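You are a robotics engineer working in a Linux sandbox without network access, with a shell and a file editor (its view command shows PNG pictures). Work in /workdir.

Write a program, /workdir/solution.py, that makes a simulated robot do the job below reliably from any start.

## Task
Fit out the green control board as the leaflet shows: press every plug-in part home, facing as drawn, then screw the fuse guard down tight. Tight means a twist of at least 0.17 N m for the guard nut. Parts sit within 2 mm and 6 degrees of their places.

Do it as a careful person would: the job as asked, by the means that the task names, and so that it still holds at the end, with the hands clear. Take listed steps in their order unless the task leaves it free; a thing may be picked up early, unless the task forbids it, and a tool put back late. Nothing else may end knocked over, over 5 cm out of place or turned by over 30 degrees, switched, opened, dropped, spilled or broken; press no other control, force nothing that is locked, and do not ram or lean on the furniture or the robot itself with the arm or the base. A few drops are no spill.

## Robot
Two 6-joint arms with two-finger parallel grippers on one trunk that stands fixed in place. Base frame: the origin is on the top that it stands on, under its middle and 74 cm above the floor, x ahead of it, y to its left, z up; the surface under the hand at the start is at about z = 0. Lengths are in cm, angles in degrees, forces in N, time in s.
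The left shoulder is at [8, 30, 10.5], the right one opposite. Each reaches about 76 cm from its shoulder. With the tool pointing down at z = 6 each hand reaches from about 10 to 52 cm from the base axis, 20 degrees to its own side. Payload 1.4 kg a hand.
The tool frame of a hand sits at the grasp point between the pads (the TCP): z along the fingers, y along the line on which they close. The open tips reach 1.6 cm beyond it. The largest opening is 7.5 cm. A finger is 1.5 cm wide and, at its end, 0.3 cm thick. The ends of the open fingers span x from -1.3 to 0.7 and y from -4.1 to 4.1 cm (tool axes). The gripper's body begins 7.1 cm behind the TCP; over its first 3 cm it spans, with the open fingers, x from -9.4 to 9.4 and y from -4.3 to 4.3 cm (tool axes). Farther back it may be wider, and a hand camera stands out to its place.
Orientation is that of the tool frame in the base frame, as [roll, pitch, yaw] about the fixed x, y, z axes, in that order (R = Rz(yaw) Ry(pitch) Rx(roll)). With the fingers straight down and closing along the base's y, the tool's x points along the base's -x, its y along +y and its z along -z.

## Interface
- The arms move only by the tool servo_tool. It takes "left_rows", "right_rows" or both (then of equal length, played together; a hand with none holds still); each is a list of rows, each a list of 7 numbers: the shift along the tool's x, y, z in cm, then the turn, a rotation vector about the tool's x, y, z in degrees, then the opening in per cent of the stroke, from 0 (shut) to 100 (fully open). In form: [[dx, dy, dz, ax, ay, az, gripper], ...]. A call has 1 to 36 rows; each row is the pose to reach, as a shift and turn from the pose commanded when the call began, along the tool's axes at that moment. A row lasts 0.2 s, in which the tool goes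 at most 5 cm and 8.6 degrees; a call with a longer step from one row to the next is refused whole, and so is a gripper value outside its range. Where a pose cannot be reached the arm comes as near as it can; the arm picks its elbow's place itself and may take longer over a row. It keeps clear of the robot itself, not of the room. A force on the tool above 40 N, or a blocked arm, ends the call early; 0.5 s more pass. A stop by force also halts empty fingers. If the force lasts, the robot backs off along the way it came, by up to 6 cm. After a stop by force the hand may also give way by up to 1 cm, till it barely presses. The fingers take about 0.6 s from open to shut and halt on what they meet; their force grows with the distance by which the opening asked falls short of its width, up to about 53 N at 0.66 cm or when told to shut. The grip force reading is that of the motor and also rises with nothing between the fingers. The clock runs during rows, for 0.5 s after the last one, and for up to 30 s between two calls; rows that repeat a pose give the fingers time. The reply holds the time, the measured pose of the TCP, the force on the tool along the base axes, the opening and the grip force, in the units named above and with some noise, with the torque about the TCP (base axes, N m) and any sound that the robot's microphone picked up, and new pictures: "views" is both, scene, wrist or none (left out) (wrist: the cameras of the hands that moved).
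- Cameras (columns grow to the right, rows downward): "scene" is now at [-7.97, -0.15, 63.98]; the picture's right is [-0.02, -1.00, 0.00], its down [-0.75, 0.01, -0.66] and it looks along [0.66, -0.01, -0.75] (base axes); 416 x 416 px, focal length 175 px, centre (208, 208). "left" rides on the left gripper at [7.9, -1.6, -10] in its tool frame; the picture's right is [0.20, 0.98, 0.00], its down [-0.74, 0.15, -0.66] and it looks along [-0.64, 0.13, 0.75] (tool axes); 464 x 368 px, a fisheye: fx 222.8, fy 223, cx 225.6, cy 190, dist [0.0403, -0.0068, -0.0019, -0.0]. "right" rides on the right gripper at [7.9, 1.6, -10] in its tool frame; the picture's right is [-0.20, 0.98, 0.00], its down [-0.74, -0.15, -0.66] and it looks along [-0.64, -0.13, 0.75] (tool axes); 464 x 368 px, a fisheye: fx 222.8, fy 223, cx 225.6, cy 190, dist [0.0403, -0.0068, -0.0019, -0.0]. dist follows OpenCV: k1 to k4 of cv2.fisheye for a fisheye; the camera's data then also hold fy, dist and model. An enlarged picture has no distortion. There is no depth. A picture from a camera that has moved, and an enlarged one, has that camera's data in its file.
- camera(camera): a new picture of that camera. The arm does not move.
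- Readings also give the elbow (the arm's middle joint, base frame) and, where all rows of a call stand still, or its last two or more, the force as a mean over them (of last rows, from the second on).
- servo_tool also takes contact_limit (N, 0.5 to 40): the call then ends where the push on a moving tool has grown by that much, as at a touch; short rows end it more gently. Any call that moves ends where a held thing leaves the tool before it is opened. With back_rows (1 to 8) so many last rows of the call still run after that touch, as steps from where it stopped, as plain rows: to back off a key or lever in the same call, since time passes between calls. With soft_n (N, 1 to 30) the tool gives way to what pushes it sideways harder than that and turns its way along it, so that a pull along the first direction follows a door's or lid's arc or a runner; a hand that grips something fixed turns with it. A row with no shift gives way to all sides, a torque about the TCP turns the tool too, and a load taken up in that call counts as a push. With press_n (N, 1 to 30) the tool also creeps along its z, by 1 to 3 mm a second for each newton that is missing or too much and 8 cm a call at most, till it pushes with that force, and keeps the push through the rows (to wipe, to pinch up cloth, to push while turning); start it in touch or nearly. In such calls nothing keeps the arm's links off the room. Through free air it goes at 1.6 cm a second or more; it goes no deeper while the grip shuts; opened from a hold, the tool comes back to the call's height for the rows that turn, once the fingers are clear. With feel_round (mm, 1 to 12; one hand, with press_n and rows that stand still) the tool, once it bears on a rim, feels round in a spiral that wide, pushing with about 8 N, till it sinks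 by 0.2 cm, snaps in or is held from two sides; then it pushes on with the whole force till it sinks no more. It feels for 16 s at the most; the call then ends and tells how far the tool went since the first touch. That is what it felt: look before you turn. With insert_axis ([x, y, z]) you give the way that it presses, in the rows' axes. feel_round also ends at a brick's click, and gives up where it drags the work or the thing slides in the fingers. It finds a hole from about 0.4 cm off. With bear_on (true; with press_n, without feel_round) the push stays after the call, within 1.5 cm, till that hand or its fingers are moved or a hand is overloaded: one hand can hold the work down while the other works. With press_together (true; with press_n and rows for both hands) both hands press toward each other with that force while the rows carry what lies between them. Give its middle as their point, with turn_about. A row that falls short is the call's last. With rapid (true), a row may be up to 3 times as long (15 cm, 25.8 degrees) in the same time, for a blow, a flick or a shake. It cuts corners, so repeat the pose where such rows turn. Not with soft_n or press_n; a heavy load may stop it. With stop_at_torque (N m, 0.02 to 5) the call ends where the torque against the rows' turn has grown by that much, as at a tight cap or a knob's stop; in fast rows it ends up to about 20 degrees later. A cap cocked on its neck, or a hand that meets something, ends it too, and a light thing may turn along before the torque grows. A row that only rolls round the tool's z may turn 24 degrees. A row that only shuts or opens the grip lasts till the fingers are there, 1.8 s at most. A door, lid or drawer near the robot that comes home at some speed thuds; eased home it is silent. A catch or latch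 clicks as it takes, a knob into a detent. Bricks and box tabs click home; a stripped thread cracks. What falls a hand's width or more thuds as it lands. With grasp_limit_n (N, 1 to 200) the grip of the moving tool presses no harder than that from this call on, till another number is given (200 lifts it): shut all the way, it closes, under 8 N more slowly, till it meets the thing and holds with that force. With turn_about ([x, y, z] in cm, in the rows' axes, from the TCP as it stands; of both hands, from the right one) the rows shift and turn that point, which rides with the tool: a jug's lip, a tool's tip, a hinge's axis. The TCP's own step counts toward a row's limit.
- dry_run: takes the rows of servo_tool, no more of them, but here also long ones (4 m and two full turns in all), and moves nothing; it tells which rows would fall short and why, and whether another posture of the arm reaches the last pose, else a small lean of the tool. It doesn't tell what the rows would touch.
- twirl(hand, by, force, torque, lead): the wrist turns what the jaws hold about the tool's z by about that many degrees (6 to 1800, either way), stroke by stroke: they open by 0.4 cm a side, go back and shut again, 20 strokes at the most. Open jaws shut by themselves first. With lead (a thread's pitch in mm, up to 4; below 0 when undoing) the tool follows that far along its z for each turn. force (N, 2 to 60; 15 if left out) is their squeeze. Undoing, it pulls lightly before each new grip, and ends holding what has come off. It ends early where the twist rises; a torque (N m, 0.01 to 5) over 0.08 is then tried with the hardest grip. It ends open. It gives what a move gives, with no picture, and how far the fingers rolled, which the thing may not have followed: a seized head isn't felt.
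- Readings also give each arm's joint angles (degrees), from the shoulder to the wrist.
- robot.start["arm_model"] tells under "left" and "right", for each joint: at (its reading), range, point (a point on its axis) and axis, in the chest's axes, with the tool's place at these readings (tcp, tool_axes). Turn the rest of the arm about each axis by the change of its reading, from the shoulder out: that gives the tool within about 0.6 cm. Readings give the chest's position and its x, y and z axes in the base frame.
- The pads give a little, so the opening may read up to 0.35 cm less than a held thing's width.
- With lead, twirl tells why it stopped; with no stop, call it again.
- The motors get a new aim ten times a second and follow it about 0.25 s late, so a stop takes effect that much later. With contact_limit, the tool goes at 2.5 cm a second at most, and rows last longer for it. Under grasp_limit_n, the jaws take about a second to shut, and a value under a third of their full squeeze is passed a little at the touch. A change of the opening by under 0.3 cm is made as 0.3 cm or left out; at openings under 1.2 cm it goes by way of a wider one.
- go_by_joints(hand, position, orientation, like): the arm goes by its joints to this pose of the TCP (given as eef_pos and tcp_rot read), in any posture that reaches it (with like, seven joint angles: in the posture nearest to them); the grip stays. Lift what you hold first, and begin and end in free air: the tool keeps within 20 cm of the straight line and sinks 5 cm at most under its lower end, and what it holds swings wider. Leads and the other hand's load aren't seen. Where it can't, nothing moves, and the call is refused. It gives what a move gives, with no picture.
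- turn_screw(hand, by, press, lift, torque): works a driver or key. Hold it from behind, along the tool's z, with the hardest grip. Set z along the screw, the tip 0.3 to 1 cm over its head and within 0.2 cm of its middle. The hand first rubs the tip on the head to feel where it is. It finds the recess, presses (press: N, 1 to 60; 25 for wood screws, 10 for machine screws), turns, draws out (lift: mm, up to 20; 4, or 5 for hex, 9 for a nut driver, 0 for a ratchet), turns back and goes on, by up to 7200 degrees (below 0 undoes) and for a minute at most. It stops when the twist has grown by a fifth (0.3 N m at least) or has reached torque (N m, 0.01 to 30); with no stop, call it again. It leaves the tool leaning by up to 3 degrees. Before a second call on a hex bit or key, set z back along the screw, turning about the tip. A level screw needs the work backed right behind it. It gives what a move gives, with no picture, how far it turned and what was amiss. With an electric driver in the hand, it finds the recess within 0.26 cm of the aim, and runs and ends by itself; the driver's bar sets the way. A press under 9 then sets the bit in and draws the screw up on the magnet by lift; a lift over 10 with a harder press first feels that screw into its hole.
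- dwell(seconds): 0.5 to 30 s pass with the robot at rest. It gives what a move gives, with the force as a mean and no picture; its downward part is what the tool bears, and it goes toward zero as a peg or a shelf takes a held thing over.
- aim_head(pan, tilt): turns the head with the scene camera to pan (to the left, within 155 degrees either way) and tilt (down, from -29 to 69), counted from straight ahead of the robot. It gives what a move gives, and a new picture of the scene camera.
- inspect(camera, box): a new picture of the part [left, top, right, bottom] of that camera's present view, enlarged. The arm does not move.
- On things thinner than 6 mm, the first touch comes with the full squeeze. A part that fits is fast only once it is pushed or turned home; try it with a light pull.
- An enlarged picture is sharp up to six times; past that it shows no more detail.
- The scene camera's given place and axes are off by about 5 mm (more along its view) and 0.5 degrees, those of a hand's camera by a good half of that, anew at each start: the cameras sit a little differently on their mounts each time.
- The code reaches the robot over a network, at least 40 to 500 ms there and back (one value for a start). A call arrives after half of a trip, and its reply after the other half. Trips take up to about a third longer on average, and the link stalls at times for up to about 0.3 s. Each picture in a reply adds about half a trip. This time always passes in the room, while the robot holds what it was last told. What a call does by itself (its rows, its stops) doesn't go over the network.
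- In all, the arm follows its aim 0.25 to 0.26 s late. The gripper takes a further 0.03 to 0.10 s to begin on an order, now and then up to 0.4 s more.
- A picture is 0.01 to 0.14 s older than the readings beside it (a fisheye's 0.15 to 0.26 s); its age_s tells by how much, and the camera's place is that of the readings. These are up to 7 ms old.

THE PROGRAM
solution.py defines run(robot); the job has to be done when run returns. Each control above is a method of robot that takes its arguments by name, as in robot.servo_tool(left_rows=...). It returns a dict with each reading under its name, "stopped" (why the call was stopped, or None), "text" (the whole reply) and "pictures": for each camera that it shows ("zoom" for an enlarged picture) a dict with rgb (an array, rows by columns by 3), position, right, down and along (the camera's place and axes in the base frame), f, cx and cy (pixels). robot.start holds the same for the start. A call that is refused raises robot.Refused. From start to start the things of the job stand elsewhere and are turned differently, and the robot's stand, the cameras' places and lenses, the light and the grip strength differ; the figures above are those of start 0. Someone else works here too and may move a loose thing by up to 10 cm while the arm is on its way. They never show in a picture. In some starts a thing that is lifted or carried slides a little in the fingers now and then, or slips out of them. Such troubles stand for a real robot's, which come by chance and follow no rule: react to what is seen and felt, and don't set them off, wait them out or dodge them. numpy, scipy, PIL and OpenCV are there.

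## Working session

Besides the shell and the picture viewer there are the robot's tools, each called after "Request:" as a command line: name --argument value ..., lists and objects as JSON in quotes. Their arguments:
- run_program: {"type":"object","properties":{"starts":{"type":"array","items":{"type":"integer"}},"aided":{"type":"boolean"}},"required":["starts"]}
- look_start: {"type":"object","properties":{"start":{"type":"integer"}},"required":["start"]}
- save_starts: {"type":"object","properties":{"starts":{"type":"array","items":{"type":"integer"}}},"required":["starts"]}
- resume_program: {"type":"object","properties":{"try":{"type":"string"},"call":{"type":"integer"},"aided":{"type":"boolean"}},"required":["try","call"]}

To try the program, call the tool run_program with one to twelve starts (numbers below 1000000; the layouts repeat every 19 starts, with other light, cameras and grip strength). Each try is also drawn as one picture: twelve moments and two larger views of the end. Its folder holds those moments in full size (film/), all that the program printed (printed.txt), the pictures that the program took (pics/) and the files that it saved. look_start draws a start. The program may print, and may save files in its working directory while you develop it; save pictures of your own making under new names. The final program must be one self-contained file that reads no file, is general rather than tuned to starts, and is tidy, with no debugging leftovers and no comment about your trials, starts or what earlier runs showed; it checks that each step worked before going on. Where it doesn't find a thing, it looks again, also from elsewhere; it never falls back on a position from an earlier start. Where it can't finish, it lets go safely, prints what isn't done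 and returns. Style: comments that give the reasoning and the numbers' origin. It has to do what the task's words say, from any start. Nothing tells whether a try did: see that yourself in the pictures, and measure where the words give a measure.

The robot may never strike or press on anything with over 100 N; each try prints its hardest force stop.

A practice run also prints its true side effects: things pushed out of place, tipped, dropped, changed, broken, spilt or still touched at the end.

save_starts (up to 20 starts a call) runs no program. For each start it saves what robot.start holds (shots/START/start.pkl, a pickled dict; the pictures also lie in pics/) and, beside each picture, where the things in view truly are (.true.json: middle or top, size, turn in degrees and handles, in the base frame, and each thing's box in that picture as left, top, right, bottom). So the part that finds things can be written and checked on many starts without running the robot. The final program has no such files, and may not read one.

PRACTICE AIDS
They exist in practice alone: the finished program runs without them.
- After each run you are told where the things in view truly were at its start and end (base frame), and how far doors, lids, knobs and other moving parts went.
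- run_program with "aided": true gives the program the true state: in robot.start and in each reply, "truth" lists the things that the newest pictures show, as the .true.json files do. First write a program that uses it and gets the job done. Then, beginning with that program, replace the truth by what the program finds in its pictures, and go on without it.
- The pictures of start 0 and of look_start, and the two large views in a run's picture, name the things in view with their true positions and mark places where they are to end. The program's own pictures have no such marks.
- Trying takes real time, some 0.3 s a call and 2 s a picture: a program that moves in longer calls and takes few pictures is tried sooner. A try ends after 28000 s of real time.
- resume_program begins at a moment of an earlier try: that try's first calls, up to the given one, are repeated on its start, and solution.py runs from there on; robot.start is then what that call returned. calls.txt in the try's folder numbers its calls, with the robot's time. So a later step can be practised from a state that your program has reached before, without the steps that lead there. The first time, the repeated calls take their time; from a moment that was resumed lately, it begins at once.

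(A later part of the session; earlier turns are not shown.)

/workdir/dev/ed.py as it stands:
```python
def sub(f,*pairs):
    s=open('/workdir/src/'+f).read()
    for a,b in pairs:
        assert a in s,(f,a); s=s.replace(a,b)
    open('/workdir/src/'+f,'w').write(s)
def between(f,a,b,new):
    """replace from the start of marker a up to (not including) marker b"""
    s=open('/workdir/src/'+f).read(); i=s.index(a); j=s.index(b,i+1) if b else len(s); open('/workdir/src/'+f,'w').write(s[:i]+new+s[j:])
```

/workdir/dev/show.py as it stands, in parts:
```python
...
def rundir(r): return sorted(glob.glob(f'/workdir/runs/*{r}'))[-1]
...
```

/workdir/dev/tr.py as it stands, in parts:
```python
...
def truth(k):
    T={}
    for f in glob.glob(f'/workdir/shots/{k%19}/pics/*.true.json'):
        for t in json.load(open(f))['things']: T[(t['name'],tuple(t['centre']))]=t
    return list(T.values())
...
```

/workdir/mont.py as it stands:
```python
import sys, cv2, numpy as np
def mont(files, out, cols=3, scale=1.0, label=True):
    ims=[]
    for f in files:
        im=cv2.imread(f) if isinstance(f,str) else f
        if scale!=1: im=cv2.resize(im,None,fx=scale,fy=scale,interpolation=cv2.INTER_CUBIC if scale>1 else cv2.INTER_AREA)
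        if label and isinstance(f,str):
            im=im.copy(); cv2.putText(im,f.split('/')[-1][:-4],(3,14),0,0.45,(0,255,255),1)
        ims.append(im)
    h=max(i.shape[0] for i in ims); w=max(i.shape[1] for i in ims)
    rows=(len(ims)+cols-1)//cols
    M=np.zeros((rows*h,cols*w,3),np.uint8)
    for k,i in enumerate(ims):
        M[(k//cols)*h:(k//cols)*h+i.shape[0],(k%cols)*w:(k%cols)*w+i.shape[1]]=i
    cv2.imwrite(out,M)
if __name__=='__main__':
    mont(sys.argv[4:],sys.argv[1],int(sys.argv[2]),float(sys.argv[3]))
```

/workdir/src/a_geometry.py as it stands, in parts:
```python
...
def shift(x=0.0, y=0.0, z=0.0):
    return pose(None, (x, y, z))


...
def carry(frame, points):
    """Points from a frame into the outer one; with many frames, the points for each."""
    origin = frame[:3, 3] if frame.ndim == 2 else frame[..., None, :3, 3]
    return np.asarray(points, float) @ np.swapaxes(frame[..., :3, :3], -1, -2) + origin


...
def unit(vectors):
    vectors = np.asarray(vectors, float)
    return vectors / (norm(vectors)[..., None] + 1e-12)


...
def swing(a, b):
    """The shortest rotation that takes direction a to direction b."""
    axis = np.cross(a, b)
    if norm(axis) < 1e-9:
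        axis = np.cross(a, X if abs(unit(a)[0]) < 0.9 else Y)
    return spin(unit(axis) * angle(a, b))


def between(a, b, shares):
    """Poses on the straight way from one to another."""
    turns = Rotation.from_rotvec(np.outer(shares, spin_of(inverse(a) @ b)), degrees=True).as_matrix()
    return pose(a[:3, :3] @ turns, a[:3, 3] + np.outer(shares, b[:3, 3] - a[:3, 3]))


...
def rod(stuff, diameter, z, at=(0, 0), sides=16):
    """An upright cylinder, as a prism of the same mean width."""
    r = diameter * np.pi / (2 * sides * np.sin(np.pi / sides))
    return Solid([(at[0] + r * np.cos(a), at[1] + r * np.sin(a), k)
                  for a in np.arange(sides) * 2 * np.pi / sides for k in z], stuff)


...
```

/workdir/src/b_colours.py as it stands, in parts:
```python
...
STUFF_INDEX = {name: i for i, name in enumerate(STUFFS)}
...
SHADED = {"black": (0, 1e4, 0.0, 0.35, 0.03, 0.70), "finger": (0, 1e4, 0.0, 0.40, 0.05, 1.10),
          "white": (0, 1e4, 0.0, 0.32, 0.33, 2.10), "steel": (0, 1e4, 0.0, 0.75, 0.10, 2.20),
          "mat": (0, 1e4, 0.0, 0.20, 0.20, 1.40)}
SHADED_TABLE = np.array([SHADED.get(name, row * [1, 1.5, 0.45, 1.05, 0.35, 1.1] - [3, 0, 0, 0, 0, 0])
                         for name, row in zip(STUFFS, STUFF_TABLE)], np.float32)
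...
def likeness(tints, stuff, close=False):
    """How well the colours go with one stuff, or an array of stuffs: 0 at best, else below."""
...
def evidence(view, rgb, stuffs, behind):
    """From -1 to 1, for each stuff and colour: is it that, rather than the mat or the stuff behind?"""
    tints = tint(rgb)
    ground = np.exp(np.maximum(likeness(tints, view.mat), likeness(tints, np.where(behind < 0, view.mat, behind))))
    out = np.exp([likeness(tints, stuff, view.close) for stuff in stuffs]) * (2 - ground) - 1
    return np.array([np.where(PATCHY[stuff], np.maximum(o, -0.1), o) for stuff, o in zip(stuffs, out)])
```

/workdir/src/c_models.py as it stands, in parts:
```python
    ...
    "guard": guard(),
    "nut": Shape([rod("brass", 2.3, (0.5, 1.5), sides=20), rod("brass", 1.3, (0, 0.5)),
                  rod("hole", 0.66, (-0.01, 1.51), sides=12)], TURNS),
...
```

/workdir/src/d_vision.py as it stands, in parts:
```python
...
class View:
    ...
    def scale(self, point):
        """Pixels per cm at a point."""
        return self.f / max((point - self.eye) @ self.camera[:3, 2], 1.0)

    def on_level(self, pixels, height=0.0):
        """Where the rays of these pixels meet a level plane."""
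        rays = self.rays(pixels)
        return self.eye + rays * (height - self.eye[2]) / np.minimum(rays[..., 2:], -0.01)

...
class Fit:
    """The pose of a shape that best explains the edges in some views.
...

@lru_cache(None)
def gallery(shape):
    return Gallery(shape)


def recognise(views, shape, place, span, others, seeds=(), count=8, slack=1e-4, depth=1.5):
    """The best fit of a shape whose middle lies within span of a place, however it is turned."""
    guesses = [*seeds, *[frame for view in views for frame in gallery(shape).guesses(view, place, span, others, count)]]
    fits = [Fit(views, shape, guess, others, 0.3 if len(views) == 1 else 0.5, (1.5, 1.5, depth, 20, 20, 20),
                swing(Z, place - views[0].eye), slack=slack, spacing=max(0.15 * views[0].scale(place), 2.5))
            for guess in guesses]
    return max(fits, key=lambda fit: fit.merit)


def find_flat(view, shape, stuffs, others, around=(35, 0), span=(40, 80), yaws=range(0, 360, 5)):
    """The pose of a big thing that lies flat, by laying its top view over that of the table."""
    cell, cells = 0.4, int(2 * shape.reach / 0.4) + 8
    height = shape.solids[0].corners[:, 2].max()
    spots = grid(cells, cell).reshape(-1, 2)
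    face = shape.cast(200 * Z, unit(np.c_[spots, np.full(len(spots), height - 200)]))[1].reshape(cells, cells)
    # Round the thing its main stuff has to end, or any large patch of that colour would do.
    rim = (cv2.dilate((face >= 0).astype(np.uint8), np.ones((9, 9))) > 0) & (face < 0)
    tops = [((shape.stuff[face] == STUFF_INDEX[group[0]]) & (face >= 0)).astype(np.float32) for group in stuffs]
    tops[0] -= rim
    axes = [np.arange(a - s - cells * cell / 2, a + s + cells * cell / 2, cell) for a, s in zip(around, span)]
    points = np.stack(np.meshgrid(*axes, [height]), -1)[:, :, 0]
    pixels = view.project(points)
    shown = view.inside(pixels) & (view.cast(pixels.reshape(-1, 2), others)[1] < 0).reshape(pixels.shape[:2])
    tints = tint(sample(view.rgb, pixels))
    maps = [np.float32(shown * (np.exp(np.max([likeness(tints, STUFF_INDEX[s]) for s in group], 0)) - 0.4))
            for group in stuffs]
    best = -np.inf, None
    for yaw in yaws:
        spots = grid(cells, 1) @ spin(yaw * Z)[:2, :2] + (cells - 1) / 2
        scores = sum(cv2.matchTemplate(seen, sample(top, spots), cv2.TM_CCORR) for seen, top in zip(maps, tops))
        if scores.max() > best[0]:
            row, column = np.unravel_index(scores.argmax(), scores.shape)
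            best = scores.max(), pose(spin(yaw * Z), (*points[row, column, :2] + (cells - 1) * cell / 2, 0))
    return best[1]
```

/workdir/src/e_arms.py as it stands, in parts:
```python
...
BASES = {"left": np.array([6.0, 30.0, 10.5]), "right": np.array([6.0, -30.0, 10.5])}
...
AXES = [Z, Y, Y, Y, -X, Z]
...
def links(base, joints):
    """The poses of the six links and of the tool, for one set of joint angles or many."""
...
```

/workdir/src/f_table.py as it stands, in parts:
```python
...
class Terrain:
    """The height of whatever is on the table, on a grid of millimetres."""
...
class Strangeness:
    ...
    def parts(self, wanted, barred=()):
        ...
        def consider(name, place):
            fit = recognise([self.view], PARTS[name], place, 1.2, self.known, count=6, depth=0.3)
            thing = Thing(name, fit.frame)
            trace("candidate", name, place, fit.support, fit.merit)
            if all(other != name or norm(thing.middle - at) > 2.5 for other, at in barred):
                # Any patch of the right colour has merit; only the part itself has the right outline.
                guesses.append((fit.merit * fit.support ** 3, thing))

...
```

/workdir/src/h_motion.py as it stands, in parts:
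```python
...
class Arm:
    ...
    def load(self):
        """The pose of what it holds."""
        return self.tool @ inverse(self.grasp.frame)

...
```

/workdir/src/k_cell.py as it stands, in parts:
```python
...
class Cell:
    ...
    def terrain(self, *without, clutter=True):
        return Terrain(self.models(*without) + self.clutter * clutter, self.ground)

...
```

```bash
cd /workdir; cat runs/017_start0/log.txt; cd dev; cat > j1.py <<'EOF'
from eng import *
np.set_printoptions(precision=2)
import collections
R=sys.argv[1]
for k in sys.argv[2:]:
    O=pickle.load(open(f'../runs/{R}_start{k}/out.pkl','rb')); G=collections.defaultdict(list)
    for tag,aim,read,j,f,c in O:
        if tag[0] in('stair0','stair','dwell'):
            if tag[0]=='stair0': r0=read; print('--',tag)
            print(tag[0],'lag',(aim-read)*tag[3],'moved',(read-r0)*tag[3])
        else: G[tag[:3]].append((aim-read)*tag[3])
    for t,a in G.items():
        a=np.array(a); print(t,'first',a[0],'mean',a[1:].mean(0),'sd',a[1:].std(0))
EOF
python j1.py 017 0 19 38 57
```

```text
  10 c6 posture [-50.07  17.7   69.18  93.11  -0.   129.93]
  10 c6 posture [-24.44  10.19  85.62  63.99   8.91 127.16]
  10 c6 posture [-59.15 -33.81 133.1    7.94   0.69 100.1 ]
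  89 c50 END real 85.97 cpu 1.01
-- ('stair0', 2, 0, array([ 1,  1,  1, -1, -1, -1]))
stair0 lag [-0.02  0.88  0.66  1.37  0.64  1.11] moved [ 0.  0.  0. -0. -0. -0.]
stair lag [0.14 0.55 0.72 1.15 0.81 1.13] moved [-0.11  0.38 -0.01  0.27 -0.12  0.03]
stair lag [0.19 0.59 0.73 1.15 0.86 1.18] moved [-0.11  0.39  0.03  0.32 -0.12  0.03]
stair lag [0.21 0.59 0.75 1.24 0.5  0.94] moved [-0.08  0.44  0.06  0.28  0.29  0.32]
stair lag [0.2  0.64 0.77 1.28 0.55 0.88] moved [-0.02  0.44  0.08  0.29  0.29  0.43]
stair lag [0.23 0.58 0.73 1.13 0.58 0.94] moved [0.01 0.54 0.18 0.5  0.31 0.42]
stair lag [0.28 0.63 0.8  1.29 0.65 0.99] moved [0.   0.55 0.15 0.38 0.29 0.42]
stair lag [0.24 0.46 0.87 1.43 0.55 0.99] moved [0.09 0.77 0.14 0.29 0.44 0.47]
stair lag [0.36 0.49 0.85 1.41 0.76 0.99] moved [0.02 0.78 0.2  0.36 0.28 0.52]
stair lag [0.38 0.52 0.87 1.4  0.79 1.05] moved [0.05 0.81 0.24 0.42 0.3  0.51]
stair lag [0.37 0.57 0.92 1.55 0.76 1.02] moved [0.11 0.81 0.24 0.32 0.37 0.59]
stair lag [0.38 0.62 0.92 1.55 0.78 1.08] moved [0.15 0.81 0.28 0.37 0.41 0.58]
stair lag [0.43 0.58 0.91 1.46 0.83 1.13] moved [0.15 0.89 0.34 0.51 0.41 0.58]
dwell lag [0.4  0.62 0.88 1.55 0.82 1.14] moved [0.18 0.86 0.38 0.42 0.42 0.57]
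-- ('stair0', 2, 1, array([-1, -1, -1,  1,  1,  1]))
stair0 lag [0.14 1.03 1.31 1.4  0.47 0.91] moved [-0. -0. -0.  0.  0.  0.]
stair lag [0.34 1.06 1.18 1.3  0.66 0.88] moved [-0.11  0.07  0.23  0.19 -0.09  0.13]
stair lag [0.32 1.01 1.   0.87 0.62 1.02] moved [0.02 0.22 0.51 0.73 0.05 0.09]
stair lag [0.51 0.85 1.2  1.11 0.86 1.09] moved [-0.07  0.48  0.41  0.58 -0.09  0.12]
stair lag [0.44 0.8  1.   0.66 0.72 1.05] moved [0.1  0.63 0.71 1.13 0.15 0.26]
stair lag [0.52 0.82 1.08 0.69 0.77 0.75] moved [0.12 0.72 0.73 1.21 0.2  0.66]
stair lag [0.51 0.89 1.1  0.77 0.79 0.88] moved [0.22 0.74 0.81 1.22 0.28 0.63]
stair lag [0.59 0.97 1.2  0.97 0.85 0.89] moved [0.25 0.76 0.81 1.13 0.32 0.72]
stair lag [0.62 1.01 1.19 1.   0.84 0.82] moved [0.32 0.82 0.92 1.2  0.43 0.89]
stair lag [0.57 1.07 1.14 1.11 0.74 0.99] moved [0.47 0.86 1.07 1.19 0.63 0.82]
stair lag [0.73 1.12 1.26 1.28 1.01 1.04] moved [0.41 0.91 1.05 1.12 0.46 0.86]
stair lag [0.49 1.01 1.26 1.27 0.7  0.86] moved [0.75 1.13 1.15 1.22 0.87 1.15]
stair lag [0.54 0.86 1.34 1.41 0.78 0.87] moved [0.8  1.37 1.17 1.19 0.89 1.23]
dwell lag [0.46 0.85 1.2  1.46 0.71 0.79] moved [0.87 1.38 1.31 1.13 0.96 1.31]
-- ('stair0', 2, 2, array([1, 1, 1, 1, 1, 1]))
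stair0 lag [-0.01  0.54  1.31  1.25  1.46  0.73] moved [0. 0. 0. 0. 0. 0.]
stair lag [0.21 0.68 1.06 1.38 1.01 0.86] moved [-0.01  0.06  0.45  0.07  0.64  0.07]
stair lag [0.04 0.67 1.1  1.47 1.24 0.82] moved [0.35 0.28 0.62 0.18 0.62 0.31]
stair lag [0.19 0.69 1.34 0.73 1.15 0.84] moved [0.41 0.45 0.57 1.12 0.91 0.49]
stair lag [0.22 0.85 1.26 1.07 1.3  0.73] moved [0.57 0.49 0.85 0.98 0.96 0.79]
stair lag [0.19 0.56 1.45 0.99 1.17 0.89] moved [0.81 0.99 0.86 1.26 1.29 0.84]
stair lag [0.25 0.62 0.98 1.33 0.74 0.74] moved [0.94 1.12 1.53 1.12 1.91 1.19]
stair lag [0.44 0.54 1.06 1.34 0.85 0.94] moved [0.96 1.4  1.66 1.3  2.01 1.18]
stair lag [0.2  0.45 1.23 1.39 1.18 0.76] moved [1.39 1.69 1.68 1.46 1.88 1.57]
stair lag [0.03 0.65 1.06 1.29 1.05 0.83] moved [1.76 1.69 2.05 1.76 2.21 1.7 ]
stair lag [0.22 0.59 1.09 1.55 0.93 0.92] moved [1.78 1.96 2.23 1.7  2.52 1.81]
stair lag [0.32 0.63 1.28 1.33 0.95 0.95] moved [1.88 2.12 2.23 2.11 2.71 1.98]
stair lag [0.21 0.77 1.13 1.27 1.13 0.91] moved [2.18 2.17 2.58 2.37 2.73 2.22]
dwell lag [0.15 0.83 1.1  1.05 1.15 0.89] moved [2.25 2.11 2.62 2.59 2.71 2.23]
('ramp', 2, (2.6, 4, 'e')) first [0.32 0.68 1.6  0.91 0.8  0.88] mean [0.28 0.9  1.46 1.33 0.72 0.94] sd [0.17 0.1  0.09 0.16 0.34 0.16]
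('ramp', 2, (4, 3, 'e')) first [0.45 0.43 1.22 1.06 1.22 0.98] mean [0.38 0.55 1.45 1.6  0.79 0.99] sd [0.21 0.19 0.28 0.19 0.14 0.07]
('ramp', 2, (4, 6, 'e')) first [0.54 0.81 1.38 1.57 0.89 1.03] mean [0.48 0.79 1.55 1.53 0.86 0.98] sd [0.09 0.08 0.11 0.24 0.22 0.17]
('ramp', 2, (4, 10, 'e')) first [0.2  1.   1.51 1.6  0.49 1.26] mean [0.41 0.91 1.33 1.34 0.85 1.03] sd [0.13 0.09 0.09 0.09 0.22 0.11]
('ramp', 2, (4, 3, 'l')) first [0.43 0.58 1.28 1.69 1.02 1.15] mean [0.32 0.75 1.27 1.59 1.08 0.96] sd [0.06 0.2  0.08 0.13 0.11 0.14]
('ramp', 2, (4, 6, 'l')) first [0.23 0.86 1.33 1.72 1.22 1.05] mean [0.36 0.78 1.31 1.73 0.97 0.99] sd [0.09 0.08 0.07 0.08 0.17 0.13]
('ramp', 2, (4, 6, 'q')) first [0.24 0.94 1.12 1.78 1.19 1.04] mean [0.33 0.86 1.33 1.65 0.92 0.99] sd [0.18 0.05 0.15 0.22 0.08 0.1 ]
('ramp', 2, (4, 10, 'q')) first [0.4  0.63 1.31 1.6  0.64 0.94] mean [0.35 0.82 1.42 1.69 0.72 0.99] sd [0.09 0.07 0.11 0.15 0.28 0.09]
('dither', 2, (1, 10, 2.5, 0.5)) first [-0.02 -0.15 -0.16 -0.57 -0.14  0.01] mean [ 0.05 -0.03 -0.05 -0.8  -0.15 -0.24] sd [0.07 0.04 0.09 0.12 0.14 0.13]
('dither', 2, (1, 16, 2.0, 0.6)) first [ 0.26 -0.12 -0.1   0.16  0.2  -0.11] mean [ 0.    0.04  0.2  -0.78  0.02 -0.17] sd [0.11 0.05 0.34 0.18 0.07 0.04]
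('dither', 2, (2, 6, 1.8, 0.6)) first [-0.16  0.14  0.19 -0.14  0.22 -0.02] mean [ 0.05 -0.09  0.21 -0.32 -0.07 -0.03] sd [0.22 0.2  0.13 0.28 0.2  0.06]
('dither', 2, (1, 6, 2.5, 0.5)) first [ 0.03  0.25  0.04 -1.02 -0.13 -0.5 ] mean [-0.16  0.07 -0.14 -0.6   0.1  -0.3 ] sd [0.11 0.25 0.15 0.32 0.1  0.12]
```

```bash
cd /workdir/dev && python show.py 016_start2 44-59 x0.7 && cp ../tmp/a.png ../tmp/b.png && python show.py 016_start8 33-51 x0.62; cd ..; W=150 ./L 016_start2 'in hand|follow|facings' | tail -32;  W=150 ./L 016_start8 'in hand|take|arrived|shut'
```

```text
 225 c145   #41 follow radio sup 0.88 merit 5.11
 228 c147 facings radio 8.96 6.53
 228 c147   #42 follow radio sup 0.84 merit 3.86
 235 c151 facings radio 12.26 9.33
 235 c151   #43 follow radio sup 0.80 merit 3.30
 241 c155 facings radio 16.65 12.76
 241 c155   #44 follow radio sup 0.69 merit 4.39
 241 c155 in hand [-0.01  0.05 -0.01] [0.57 6.62 0.44]
 245 c158 facings radio 22.15 17.77
 245 c158   #45 follow radio sup 0.71 merit 5.50
 245 c158 in hand [-0.02 -0.    0.02] [ 0.57 -0.93  0.25]
 248 c160 facings radio 26.44 19.52
 248 c160   #46 follow radio sup 0.72 merit 4.29
 256 c165 facings radio 25.35 18.31
 256 c165   #47 follow radio sup 0.42 merit -1.09
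 256 c165 in hand [-0.22 -0.42 -0.16] [-1.77 -2.21 -3.39]
 259 c167 facings radio 30.47 21.33
 259 c167   #48 follow radio sup 0.68 merit 5.12
 268 c172 facings radio 34.76 23.40
 268 c172   #49 follow radio sup 0.72 merit 4.29
 285 c181 facings radio 40.07 26.45
 285 c181   #50 follow radio sup 0.80 merit 5.31
 285 c181 in hand [-0.06 -0.09  0.03] [ 0.36 -0.39 -0.74]
 291 c185 facings radio 42.77 28.39
 291 c185   #51 follow radio sup 0.43 merit 2.69
 291 c185 in hand [-0.   -0.   -0.07] [-0.27 -3.04  0.5 ]
 301 c191 facings radio 45.05 29.51
 301 c191   #53 follow radio sup 0.62 merit 2.28
 301 c191 in hand [-0.05 -0.    0.13] [-0.21  3.35 -0.82]
 311 c197 facings radio 47.12 30.99
 311 c197   #55 follow radio sup 0.47 merit 2.08
 311 c197 in hand [-0.01  0.01 -0.12] [-0.24 -8.08  1.46]
 118 c85 take [ 0.14 -0.01 -0.42] 1.55
 124 c89 take [0.06 0.01 0.18] 0.81
 126 c90 arrived [0.28 0.02 0.1 ] 0.67 [-0.7  0.1 -0.2]
 127 c91 shut 2.12 2.11
 129 c93 in hand [ 0.03  0.07 -0.18] [ 16.53   1.58 -14.91]
 133 c96 in hand [-0.01 -0.17 -0.1 ] [11.46 -5.01  6.53]
 136 c98 in hand [ 0.04 -0.01 -0.05] [ 0.84 -0.09  0.18]
 140 c101 take [ 0.6  -0.11  0.2 ] 2.15
 148 c106 take [ 0.04 -0.2  -0.23] 2.13
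 155 c109 arrived [-0.02 -0.16  0.01] 0.59 [-2.4 -1.7  0.4]
 156 c110 shut 2.81 2.90
 159 c113 in hand [-0.19  0.08  0.2 ] [ 0.17 -0.35  1.04]
 172 c120 in hand [ 0.01 -0.03 -0.  ] [-1.15 -3.32 -1.01]
 175 c122 take [-0.38  0.04 -0.28] 1.14
 183 c127 take [-0.17  0.02  0.14] 1.11
 192 c131 arrived [ 0.08 -0.14  0.01] 0.41 [-0.3  1.1  1.5]
 193 c132 shut 0.80 0.90
 196 c135 in hand [-0.03 -0.05 -0.01] [ 0.51 -0.12 -1.59]
 204 c140 in hand [ 0.13 -0.06 -0.33] [-1.44 -4.03  1.66]
 213 c146 in hand [-0.16  0.04  0.38] [0.99 2.24 0.5 ]
 222 c152 in hand [-0.05  0.01  0.06] [ 0.22 -0.03  0.15]
```

View /workdir/tmp/b.png

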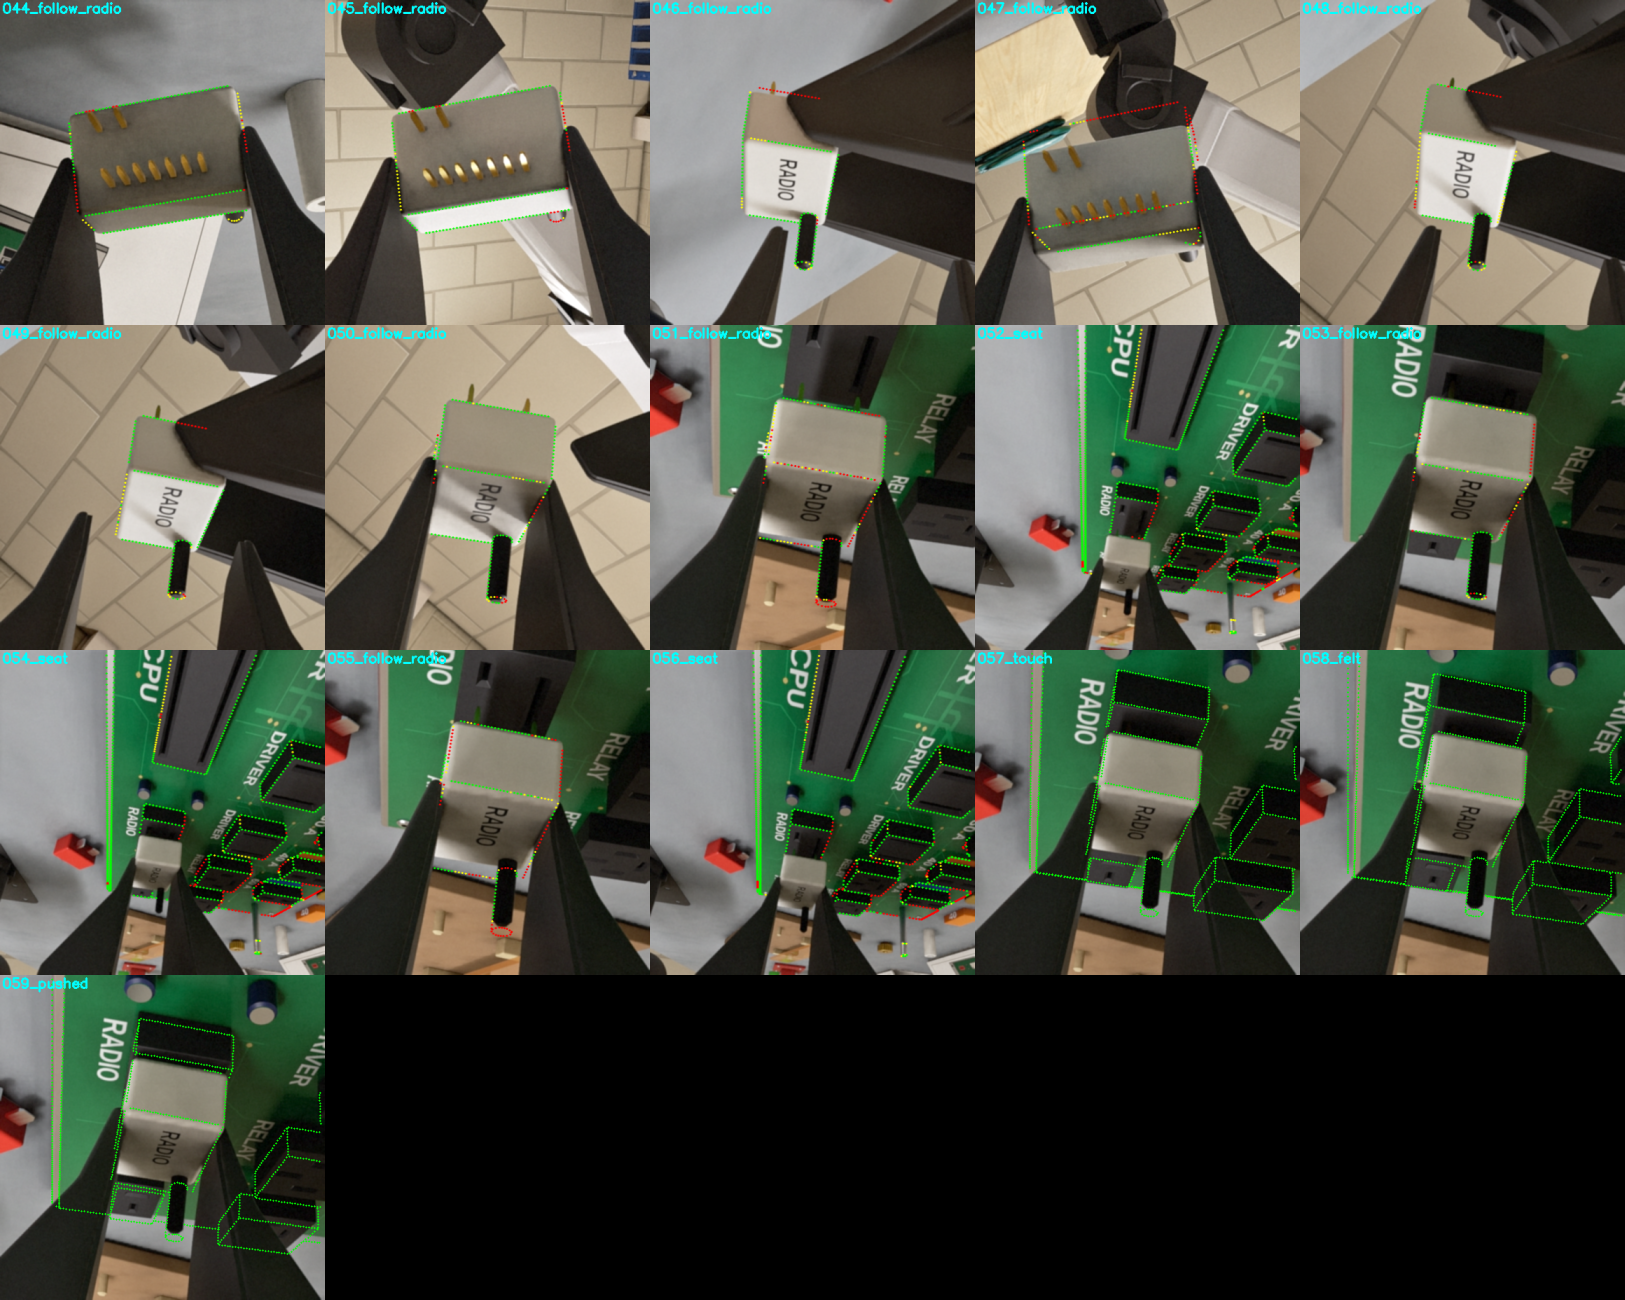

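View /workdir/tmp/a.png

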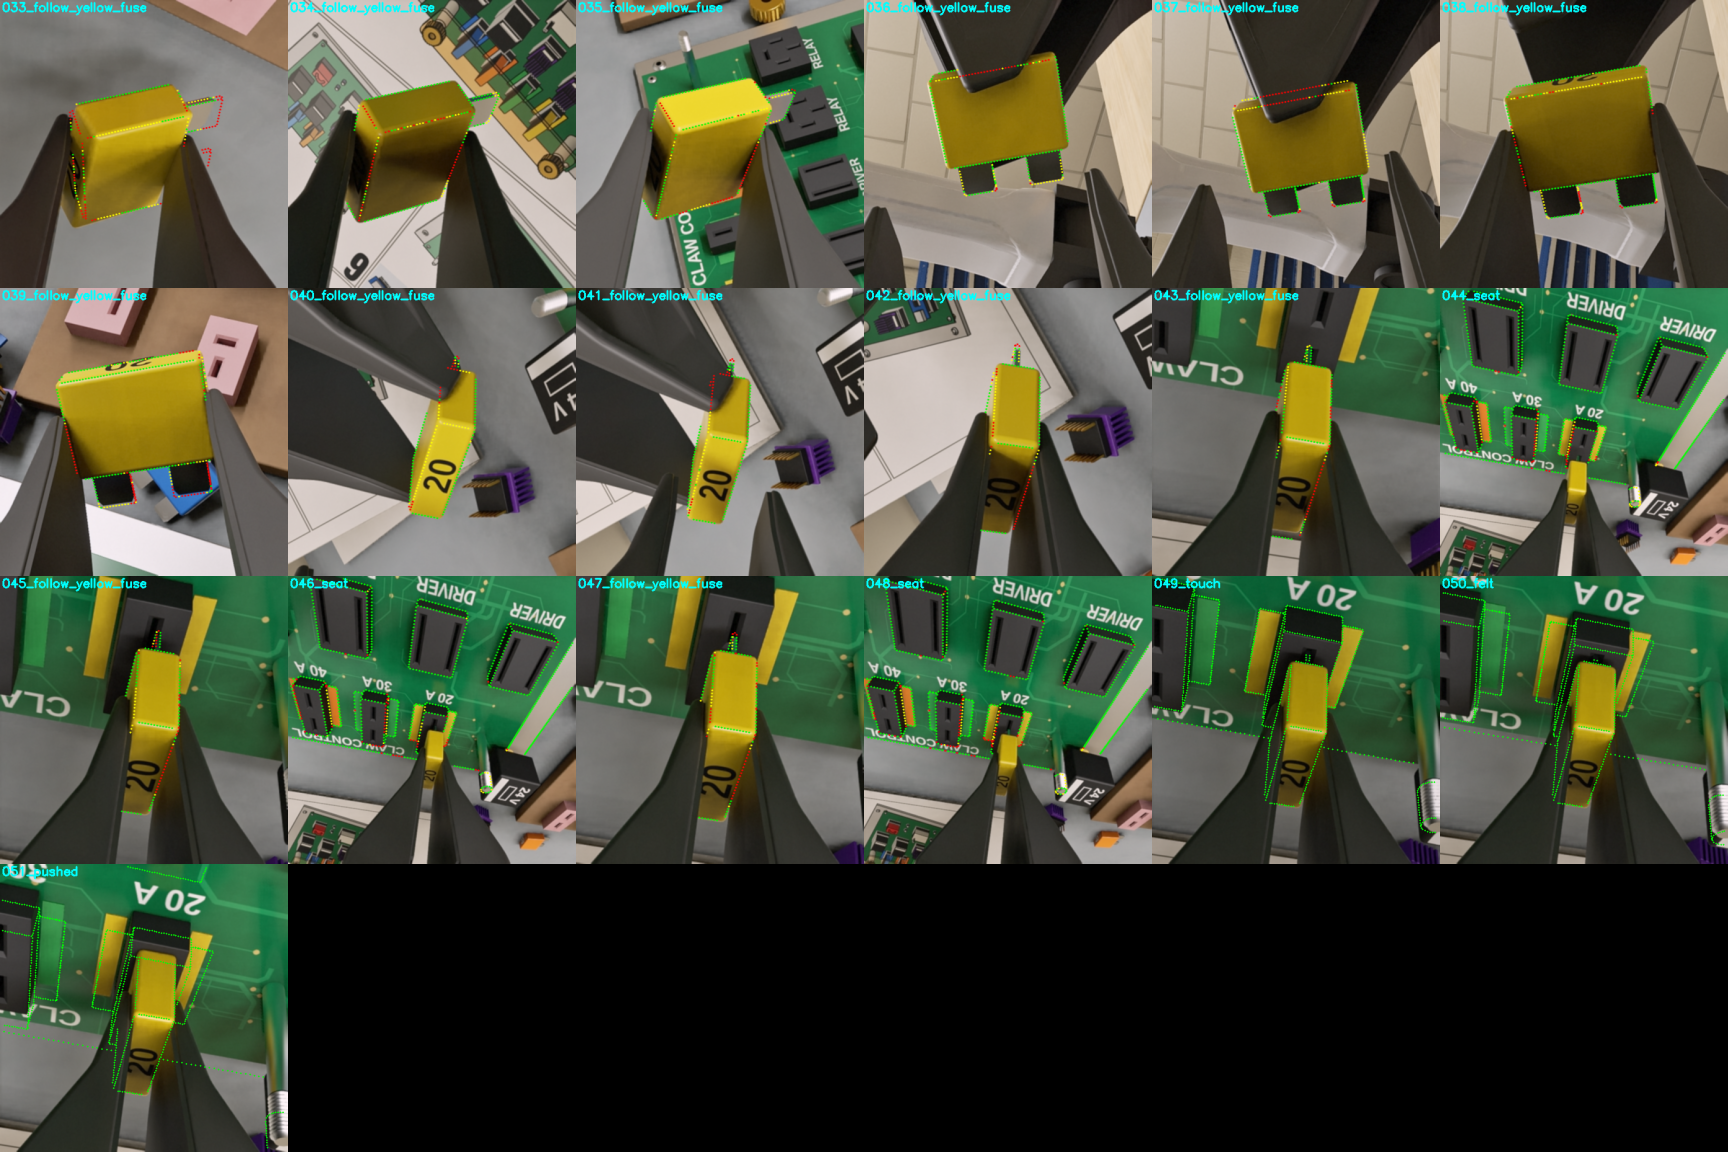

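```bash
cd /workdir/dev && cat > j2.py <<'EOF'
from show import *
def jac(base,q,point=None):
    fr=links(base,q); p=fr[-1][:3,3] if point is None else point
    ax=np.array([f[:3,:3]@a for f,a in zip(fr,AXES)]); o=np.array([f[:3,3] for f in fr[:6]])
    return np.c_[np.cross(ax,p-o)/100,ax]   # joints x 6
A=[];B=[]
S=[]
for k in(0,19,38,57):
    S+=[(BASES['left'],aim,read,f) for tag,aim,read,j,f,c in pickle.load(open(f'../runs/017_start{k}/out.pkl','rb'))][::4]
for f in glob.glob('../runs/01[456]*/d/*'):
    if 'tiles' in f or 'survey' in f or 'head' in f or 'board' in f or ('016' in f and ('push' in f or 'felt' in f or 'guard' in f)): continue
    for v in pickle.load(open(f,'rb'))['views']:
        p=v['p']
        if 'aim' in p and 'force' in p:
            S.append((BASES[p['hand']],p['aim'],p['read'],p['force']))
            if 'touch' in f: print(f,p['aim']-p['read'],p['force'],jac(BASES[p['hand']],p['read'])[:,:3]@p['force'])
for b,aim,read,f in S:
    Ji=np.linalg.inv(jac(b,read)); A.append(-(Ji*np.radians(aim-read))[:3]); B.append(f)
A=np.vstack(A);B=np.concatenate(B); ok=np.isfinite(A).all(1)&(np.abs(A).max(1)<3); A,B=A[ok],B[ok]
K=np.linalg.lstsq(A,B,rcond=None)[0]; print(len(S),K,(A@K-B).std(),B.std())
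EOF
python j2.py
```

```text
../runs/016_start8/d/0049_touch.pkl [-0.267  1.904  2.025 -2.831  0.765 -0.885] [ 0.5  0.1 11.1] [ 0.193 -4.44  -3.016 -0.23   0.039 -0.009]
../runs/016_start2/d/0057_touch.pkl [-0.302  2.058  3.161 -4.356  0.69  -0.58 ] [ 0.6  2.1 13.9] [ 0.597 -6.788 -3.977 -0.477  0.009  0.013]
../runs/016_start12/d/0068_touch.pkl [ 0.163  1.383  1.413 -1.643  0.846  0.772] [ 0.8 -0.3  8.6] [-0.147 -2.531 -2.252 -0.095 -0.473 -0.046]
../runs/016_start12/d/0067_touch.pkl [ 0.163  1.383  1.413 -1.643  0.846  0.772] [ 0.8 -0.3  8.6] [-0.147 -2.531 -2.252 -0.095 -0.473 -0.046]
631 [ 0.872 10.695  8.544  2.129  2.117 -0.674] 0.9023877324889739 1.3479253686720325
```

```bash
cd /workdir/dev && cat s1.py par.sh tr.py sv.py 2>/dev/null | head -80; python - <<'EOF'
import json
for t in json.load(open('/workdir/shots/0/pics/000_scene.true.json')) if True else []:
    print(t)
EOF
```

```text
from sv import *
import eng
from tr import truth
NM={'driver module':'driver','cube relay':'relay','processor module':'processor','radio module':'radio','guard nut':'nut','white standoff':'standoff','fuse guard':'guard'}
def survey(k):
    v=panorama(stitched(k),5,np.eye(4)); known=list(FOOTING); things=[]; t0=time.time(); out=[]
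    for n in('board','rack','tray'):
        f=find_fixture(v,n,known); things.append(Thing(n,f.frame)); known.append(things[-1].model); out.append('%s %.2f'%(n,f.support))
    f=find_guard(v,known,Terrain(known)); things.append(Thing('guard',f.frame)); known.append(things[-1].model); out.append('guard %.2f'%f.support)
    balls=[]
    for h in BASES:
        L=links(h,np.array([0,-50,100,40,0,0.])); balls+=[(carry(L[1],[0,0,z]),4.2) for z in range(0,27,2)]+[(carry(L[2],[-3,0,z]),6) for z in range(0,27,4)]+[(carry(L[6],[-4,0,z]),6.5) for z in range(-24,0,4)]+[(carry(L[6],[x,0,-12]),1.5) for x in range(0,9,1)]+[(carry(L[6],[8.6,-1.7 if h=='left' else 1.7,-10.4]),2.8)]
    t1=time.time(); S=Strangeness(v,known,balls); ko=S.keep_out; t2=time.time()
    parts=S.parts([n for n,_ in STEPS if n!='guard']); t3=time.time()
    tr=[(NM.get(t['name'],t['name']),np.array(t['centre'])) for t in truth(k)]
    err=[(n,min([norm(p.middle-c) for p in parts+things if p.name==n]+[99])) for n,c in tr if n in PARTS]
    print(k,*out,'n',len(parts),'maxerr %.1f'%max([e for n,e in err if e<3]),'BAD',[n for n,e in err if e>=3],'t %.0f %.0f %.0f'%(t1-t0,t2-t1,t3-t2),flush=True)
    cl=S.clutter()
    im=draw(v,None,None); m=cv2.resize(S.big,None,fx=2,fy=2)>0; im[m]=im[m]//2+np.uint8([100,0,0])
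    for u in v.project(cl): cv2.circle(im,tuple(u.astype(int)),3,(255,0,255),-1)
    for p in parts+things:
        o=Outline(v,*p.model,(),3)
        for u in v.project(carry(p.frame,o.points)): cv2.circle(im,tuple(u.astype(int)),1,(0,255,0),-1)
        cv2.putText(im,p.name[:5],tuple((v.project(p.middle)+[20,-15]).astype(int)),0,.7,(0,0,255),2)
    cv2.imwrite(f'/workdir/tmp/sv{k}.png',im); pickle.dump([(p.name,p.frame) for p in things+parts]+[('keep',ko.heights)],open(f'/workdir/tmp/sv{k}.pkl','wb'))
if __name__=='__main__':
    if len(sys.argv)==2: TRACE[0]=print
    for k in map(int,sys.argv[1:]): survey(k)
#!/bin/bash
cd /workdir/dev; python $1 0 1 2 3 4 5 6 7 8 9 > ../tmp/o1.txt 2>&1 & python $1 10 11 12 13 14 15 16 17 18 > ../tmp/o2.txt 2>&1; wait; cat ../tmp/o1.txt ../tmp/o2.txt
from eng import *
def truth(k):
    T={}
    for f in glob.glob(f'/workdir/shots/{k%19}/pics/*.true.json'):
        for t in json.load(open(f))['things']: T[(t['name'],tuple(t['centre']))]=t
    return list(T.values())
if __name__=='__main__':
    import collections
    print(collections.Counter(t['name'] for k in range(19) for t in truth(k)))
    for k in range(19):
        print(k,[(t['name'][:7],t['centre'],t['yaw'],t['tilt']) for t in truth(k) if 'board' in t['name'] or 'nut' in t['name'] or 'stand' in t['name']])
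from eng import *
def rundir(k): return f'/workdir/runs/{"011" if k<12 else "012"}_start{k}'
def stitched(k):
    P=[pickle.load(open(f,'rb')) for f in sorted(glob.glob(rundir(k)+'/p*.pkl'))]
    return P
if __name__=='__main__':
    P=stitched(3); print([(round(p['f'],2),round(p['cx'],2),round(p['cy'],2)) for p in P],P[0]['position'],P[0]['along'])
    ims=[]
    for k in(3,10,16):
        P=stitched(k); ims.append(np.vstack([np.hstack([p['rgb'] for p in P[i:i+5]]) for i in(0,5)])[:,:,::-1].copy())
    mont(ims,'/workdir/tmp/a.png',1,.8)
time_s
things
```

```bash
cd /workdir/dev && cat > /tmp/e3.py <<'EOF'
from ed import *
sub('b_colours.py',('"white": (0, 1e4, 0.0, 0.32, 0.33, 2.10)','"white": (0, 1e4, 0.0, 0.35, 0.12, 2.10)'),('[1, 1.5, 0.45, 1.05, 0.35, 1.1]','[1, 1.5, 0.45, 1.05, 0.3, 1.1]'),
('rather than the mat or the stuff behind','rather than the table or the stuff behind'),
('''    ground = np.exp(np.maximum(likeness(tints, view.mat), likeness(tints, np.where(behind < 0, view.mat, behind))))
''','''    ground = np.exp(np.maximum(likeness(tints, view.mat), likeness(tints, np.where(behind < 0, STUFF_INDEX["bench"], behind))))
'''))
between('d_vision.py','def recognise','def find_flat','''def grounded(shape, frame, eye, terrain):
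    """The pose that looks the same from the eye, with the shape resting on the terrain."""
    shifts = np.outer(np.arange(-3, 3.01, 0.1), unit(carry(frame, shape.middle) - eye))
    over = terrain.over(carry(frame, skin(shape)) + shifts[:, None], -0.2).min(1)
    return shift(*shifts[np.argmax(over <= 0)]) @ frame if over[0] > 0 >= over[-1] else frame


def recognise(views, shape, place, span, others, seeds=(), count=8, slack=1e-4, depth=1.5, terrain=None):
    """The best fit of a shape whose middle lies within span of a place, however it is turned.

    A gallery tells nothing of distance, so a thing that lies on a terrain is tried there.
    """
    guesses = list(seeds)
    for view in views:
        frames = gallery(shape).guesses(view, place, span, others, count)
        if terrain:
            frames = [grounded(shape, frame, view.eye, terrain) for frame in frames] + frames[:2 * len(views) - 2]
        guesses += frames
    fits = [Fit(views, shape, guess, others, 0.3 if len(views) == 1 else 0.5, (1.5, 1.5, depth, 20, 20, 20),
                swing(Z, place - views[0].eye), slack=slack, spacing=max(0.15 * views[0].scale(place), 2.5))
            for guess in guesses]
    return max(fits, key=lambda fit: fit.merit)


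''')
sub('f_table.py',('count=6, depth=0.3)','count=6, depth=0.3, terrain=self.terrain)'),
('''@lru_cache(None)
def skin(shape, spacing=0.3):
    return shape.skin(spacing)


''',''))
s=open('/workdir/src/a_geometry.py').read()
open('/workdir/src/a_geometry.py','w').write(s.rstrip('\n')+'''


@lru_cache(None)
def skin(shape, spacing=0.3):
    return shape.skin(spacing)
''')
sub('c_models.py',('rod("brass", 2.3, (0.5, 1.5), sides=20)','rod("brass", 2.25, (0.5, 1.5), sides=20)'))
EOF
PYTHONPATH=. python /tmp/e3.py; sed -i 's/L=links(h,np/L=links(BASES[h],np/; s/things.append(Thing(n,f.frame))/things.append(Thing(n,laid_flat(v,f.frame)))/; s/'"'"'maxerr %.1f'"'"'%max(\[e for n,e in err if e<3\])/'"'"'maxerr %.1f %s'"'"'%max([(e,n) for n,e in err if e<3])/' s1.py; cat ../tmp/sv0.pkl > /dev/null; time ./par.sh s1.py
cat > f8.py <<'EOF'
from show import *
for f in [f for r in ('016_start0','016_start12') for f in sorted(glob.glob(rundir(r)+'/d/*examine_stand*'))]:
    d=load(f); m=d['views'][0].on_level(d['views'][0].size/2,1.5); T=Terrain(d['others'])
    r=recognise(d['views'],d['shape'],m,1.6,d['others'],[],slack=.12,terrain=T)
    print(f[-30:],r.support,r.merit,r.frame[:3,2],carry(r.frame,d['shape'].middle))
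EOF
python f8.py; python -c "
from tr import *
print({t['name']:t['size'] for t in truth(0)})"
```

```text
0 board 0.84 rack 0.79 tray 0.67 guard 0.88 n 16 maxerr 2.1 yellow fuse BAD ['standoff'] t 1 1 14
1 board 0.80 rack 0.82 tray 0.69 guard 0.89 n 15 maxerr 0.8 driver BAD ['orange fuse'] t 1 1 13
2 board 0.81 rack 0.84 tray 0.61 guard 0.87 n 16 maxerr 1.8 nut BAD [] t 2 1 15
3 board 0.83 rack 0.74 tray 0.66 guard 0.86 n 16 maxerr 2.3 arming plug BAD [] t 2 1 17
4 board 0.83 rack 0.78 tray 0.68 guard 0.81 n 16 maxerr 1.3 relay BAD [] t 1 1 14
5 board 0.77 rack 0.81 tray 0.66 guard 0.84 n 16 maxerr 1.8 orange fuse BAD [] t 1 1 13
6 board 0.80 rack 0.84 tray 0.62 guard 0.81 n 15 maxerr 1.5 radio BAD [] t 1 1 14
7 board 0.83 rack 0.73 tray 0.60 guard 0.88 n 16 maxerr 2.5 orange fuse BAD [] t 1 1 19
8 board 0.83 rack 0.80 tray 0.67 guard 0.82 n 16 maxerr 1.5 arming plug BAD [] t 2 1 11
9 board 0.86 rack 0.79 tray 0.67 guard 0.89 n 16 maxerr 1.6 arming plug BAD [] t 1 1 11
10 board 0.82 rack 0.68 tray 0.69 guard 0.86 n 15 maxerr 1.1 driver BAD ['blue fuse'] t 1 1 15
11 board 0.81 rack 0.82 tray 0.68 guard 0.83 n 15 maxerr 1.8 arming plug BAD ['driver'] t 1 1 11
12 board 0.80 rack 0.90 tray 0.69 guard 0.84 n 15 maxerr 1.7 processor BAD [] t 1 1 16
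13 board 0.87 rack 0.82 tray 0.68 guard 0.83 n 16 maxerr 1.2 driver BAD [] t 1 1 12
14 board 0.81 rack 0.82 tray 0.66 guard 0.83 n 16 maxerr 0.9 processor BAD [] t 2 1 16
15 board 0.82 rack 0.79 tray 0.66 guard 0.86 n 16 maxerr 2.0 blue fuse BAD [] t 1 1 12
16 board 0.87 rack 0.87 tray 0.65 guard 0.90 n 16 maxerr 1.1 processor BAD [] t 1 1 12
17 board 0.81 rack 0.79 tray 0.67 guard 0.87 n 16 maxerr 0.7 radio BAD ['driver'] t 1 1 12
18 board 0.85 rack 0.80 tray 0.67 guard 0.93 n 16 maxerr 1.5 radio BAD [] t 2 1 12
t0/d/0028_examine_standoff.pkl 0.8004907863454391 2.240730794192265 [-0.024 -0.017 -1.   ] [ 22.616 -35.655   1.599]
12/d/0028_examine_standoff.pkl 0.8370878991716595 2.014429002428845 [0.005 0.006 1.   ] [ 41.755 -22.347   1.897]
12/d/0032_examine_standoff.pkl 0.8785871727500129 2.0483020806467978 [0.007 0.006 1.   ] [ 43.277 -28.434   1.906]
12/d/0036_examine_standoff.pkl 0.04472722144586101 2.259391636725875 [ 0.224 -0.903 -0.366] [ 6.205 55.129  1.606]
{'white standoff': [1.3, 1.3, 3.4], 'fuse guard': [20.0, 4.2, 0.4], 'yellow fuse': [0.9, 2.9, 2.9], 'green fuse': [0.9, 2.9, 2.9], 'orange fuse': [0.9, 2.9, 2.9], 'blue fuse': [0.9, 2.9, 2.9], 'driver module': [2.0, 2.6, 2.7], 'cube relay': [2.8, 2.8, 3.3], 'processor module': [5.7, 2.2, 2.2], 'radio module': [3.4, 2.2, 3.8], 'arming plug': [2.6, 1.4, 3.5], 'guard nut': [2.3, 2.3, 1.5]}
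real	2m47.754s
user	4m59.161s
sys	0m4.803s
```

```bash
cd /workdir/dev && cp ../tmp/sv0.png ../tmp/c0.png && sed 's/^from sv import \*/from sv import *\nimport eng as _e; _e.grounded=lambda s,f,e,t:f/' s1.py > s1b.py && (python s1b.py 0 1 10 > ../tmp/o1.txt & python s1b.py 11 17 3 > ../tmp/o2.txt; wait); cat ../tmp/o1.txt ../tmp/o2.txt; python s1.py 0 | grep standoff; python - <<'EOF'
import cv2,numpy as np
cv2.imwrite('/workdir/tmp/a.png',np.vstack([cv2.resize(cv2.imread(f'/workdir/tmp/sv{k}.png'),None,fx=.8,fy=.8)[:520] for k in (0,1,17)]))
EOF
```

```text
0 board 0.84 rack 0.79 tray 0.67 guard 0.88 n 16 maxerr 2.4 yellow fuse BAD ['standoff'] t 2 1 14
1 board 0.80 rack 0.82 tray 0.69 guard 0.89 n 15 maxerr 1.1 radio BAD ['orange fuse'] t 1 1 14
10 board 0.82 rack 0.68 tray 0.69 guard 0.86 n 15 maxerr 1.7 standoff BAD ['blue fuse'] t 1 1 13
11 board 0.81 rack 0.82 tray 0.68 guard 0.83 n 15 maxerr 2.9 standoff BAD ['driver'] t 1 1 14
17 board 0.81 rack 0.79 tray 0.67 guard 0.87 n 16 maxerr 1.5 standoff BAD ['driver'] t 1 1 11
3 board 0.83 rack 0.74 tray 0.66 guard 0.86 n 16 maxerr 1.7 orange fuse BAD [] t 2 1 15
candidate standoff [ 63.81 -50.24   0.9 ] 0.11 4.31
candidate standoff [42.2   0.81  0.9 ] 0.41 4.17
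candidate standoff [ 22.48 -36.71   0.9 ] 0.88 4.20
candidate standoff [ 59.92 -49.71   0.9 ] 0.42 4.53
candidate standoff [ 56.77 -50.97   0.9 ] 0.46 4.70
candidate standoff [ 62.6  -46.58   0.9 ] 0.14 3.71
candidate standoff [ 58.48 -46.66   0.9 ] 0.36 3.94
candidate standoff [44.39 63.29  0.9 ] 0.20 -0.55
candidate standoff [ 56.21 -48.21   0.9 ] 0.24 4.53
candidate standoff [ 63.81 -50.24   0.9 ] 0.11 4.31
candidate standoff [ 59.92 -49.71   0.9 ] 0.42 4.53
candidate standoff [42.03 62.49  0.9 ] 0.26 -0.65
candidate standoff [34.92  0.25  2.3 ] 0.16 -1.76
0 board 0.84 rack 0.79 tray 0.67 guard 0.88 n 16 maxerr 2.1 yellow fuse BAD ['standoff'] t 1 1 13
```

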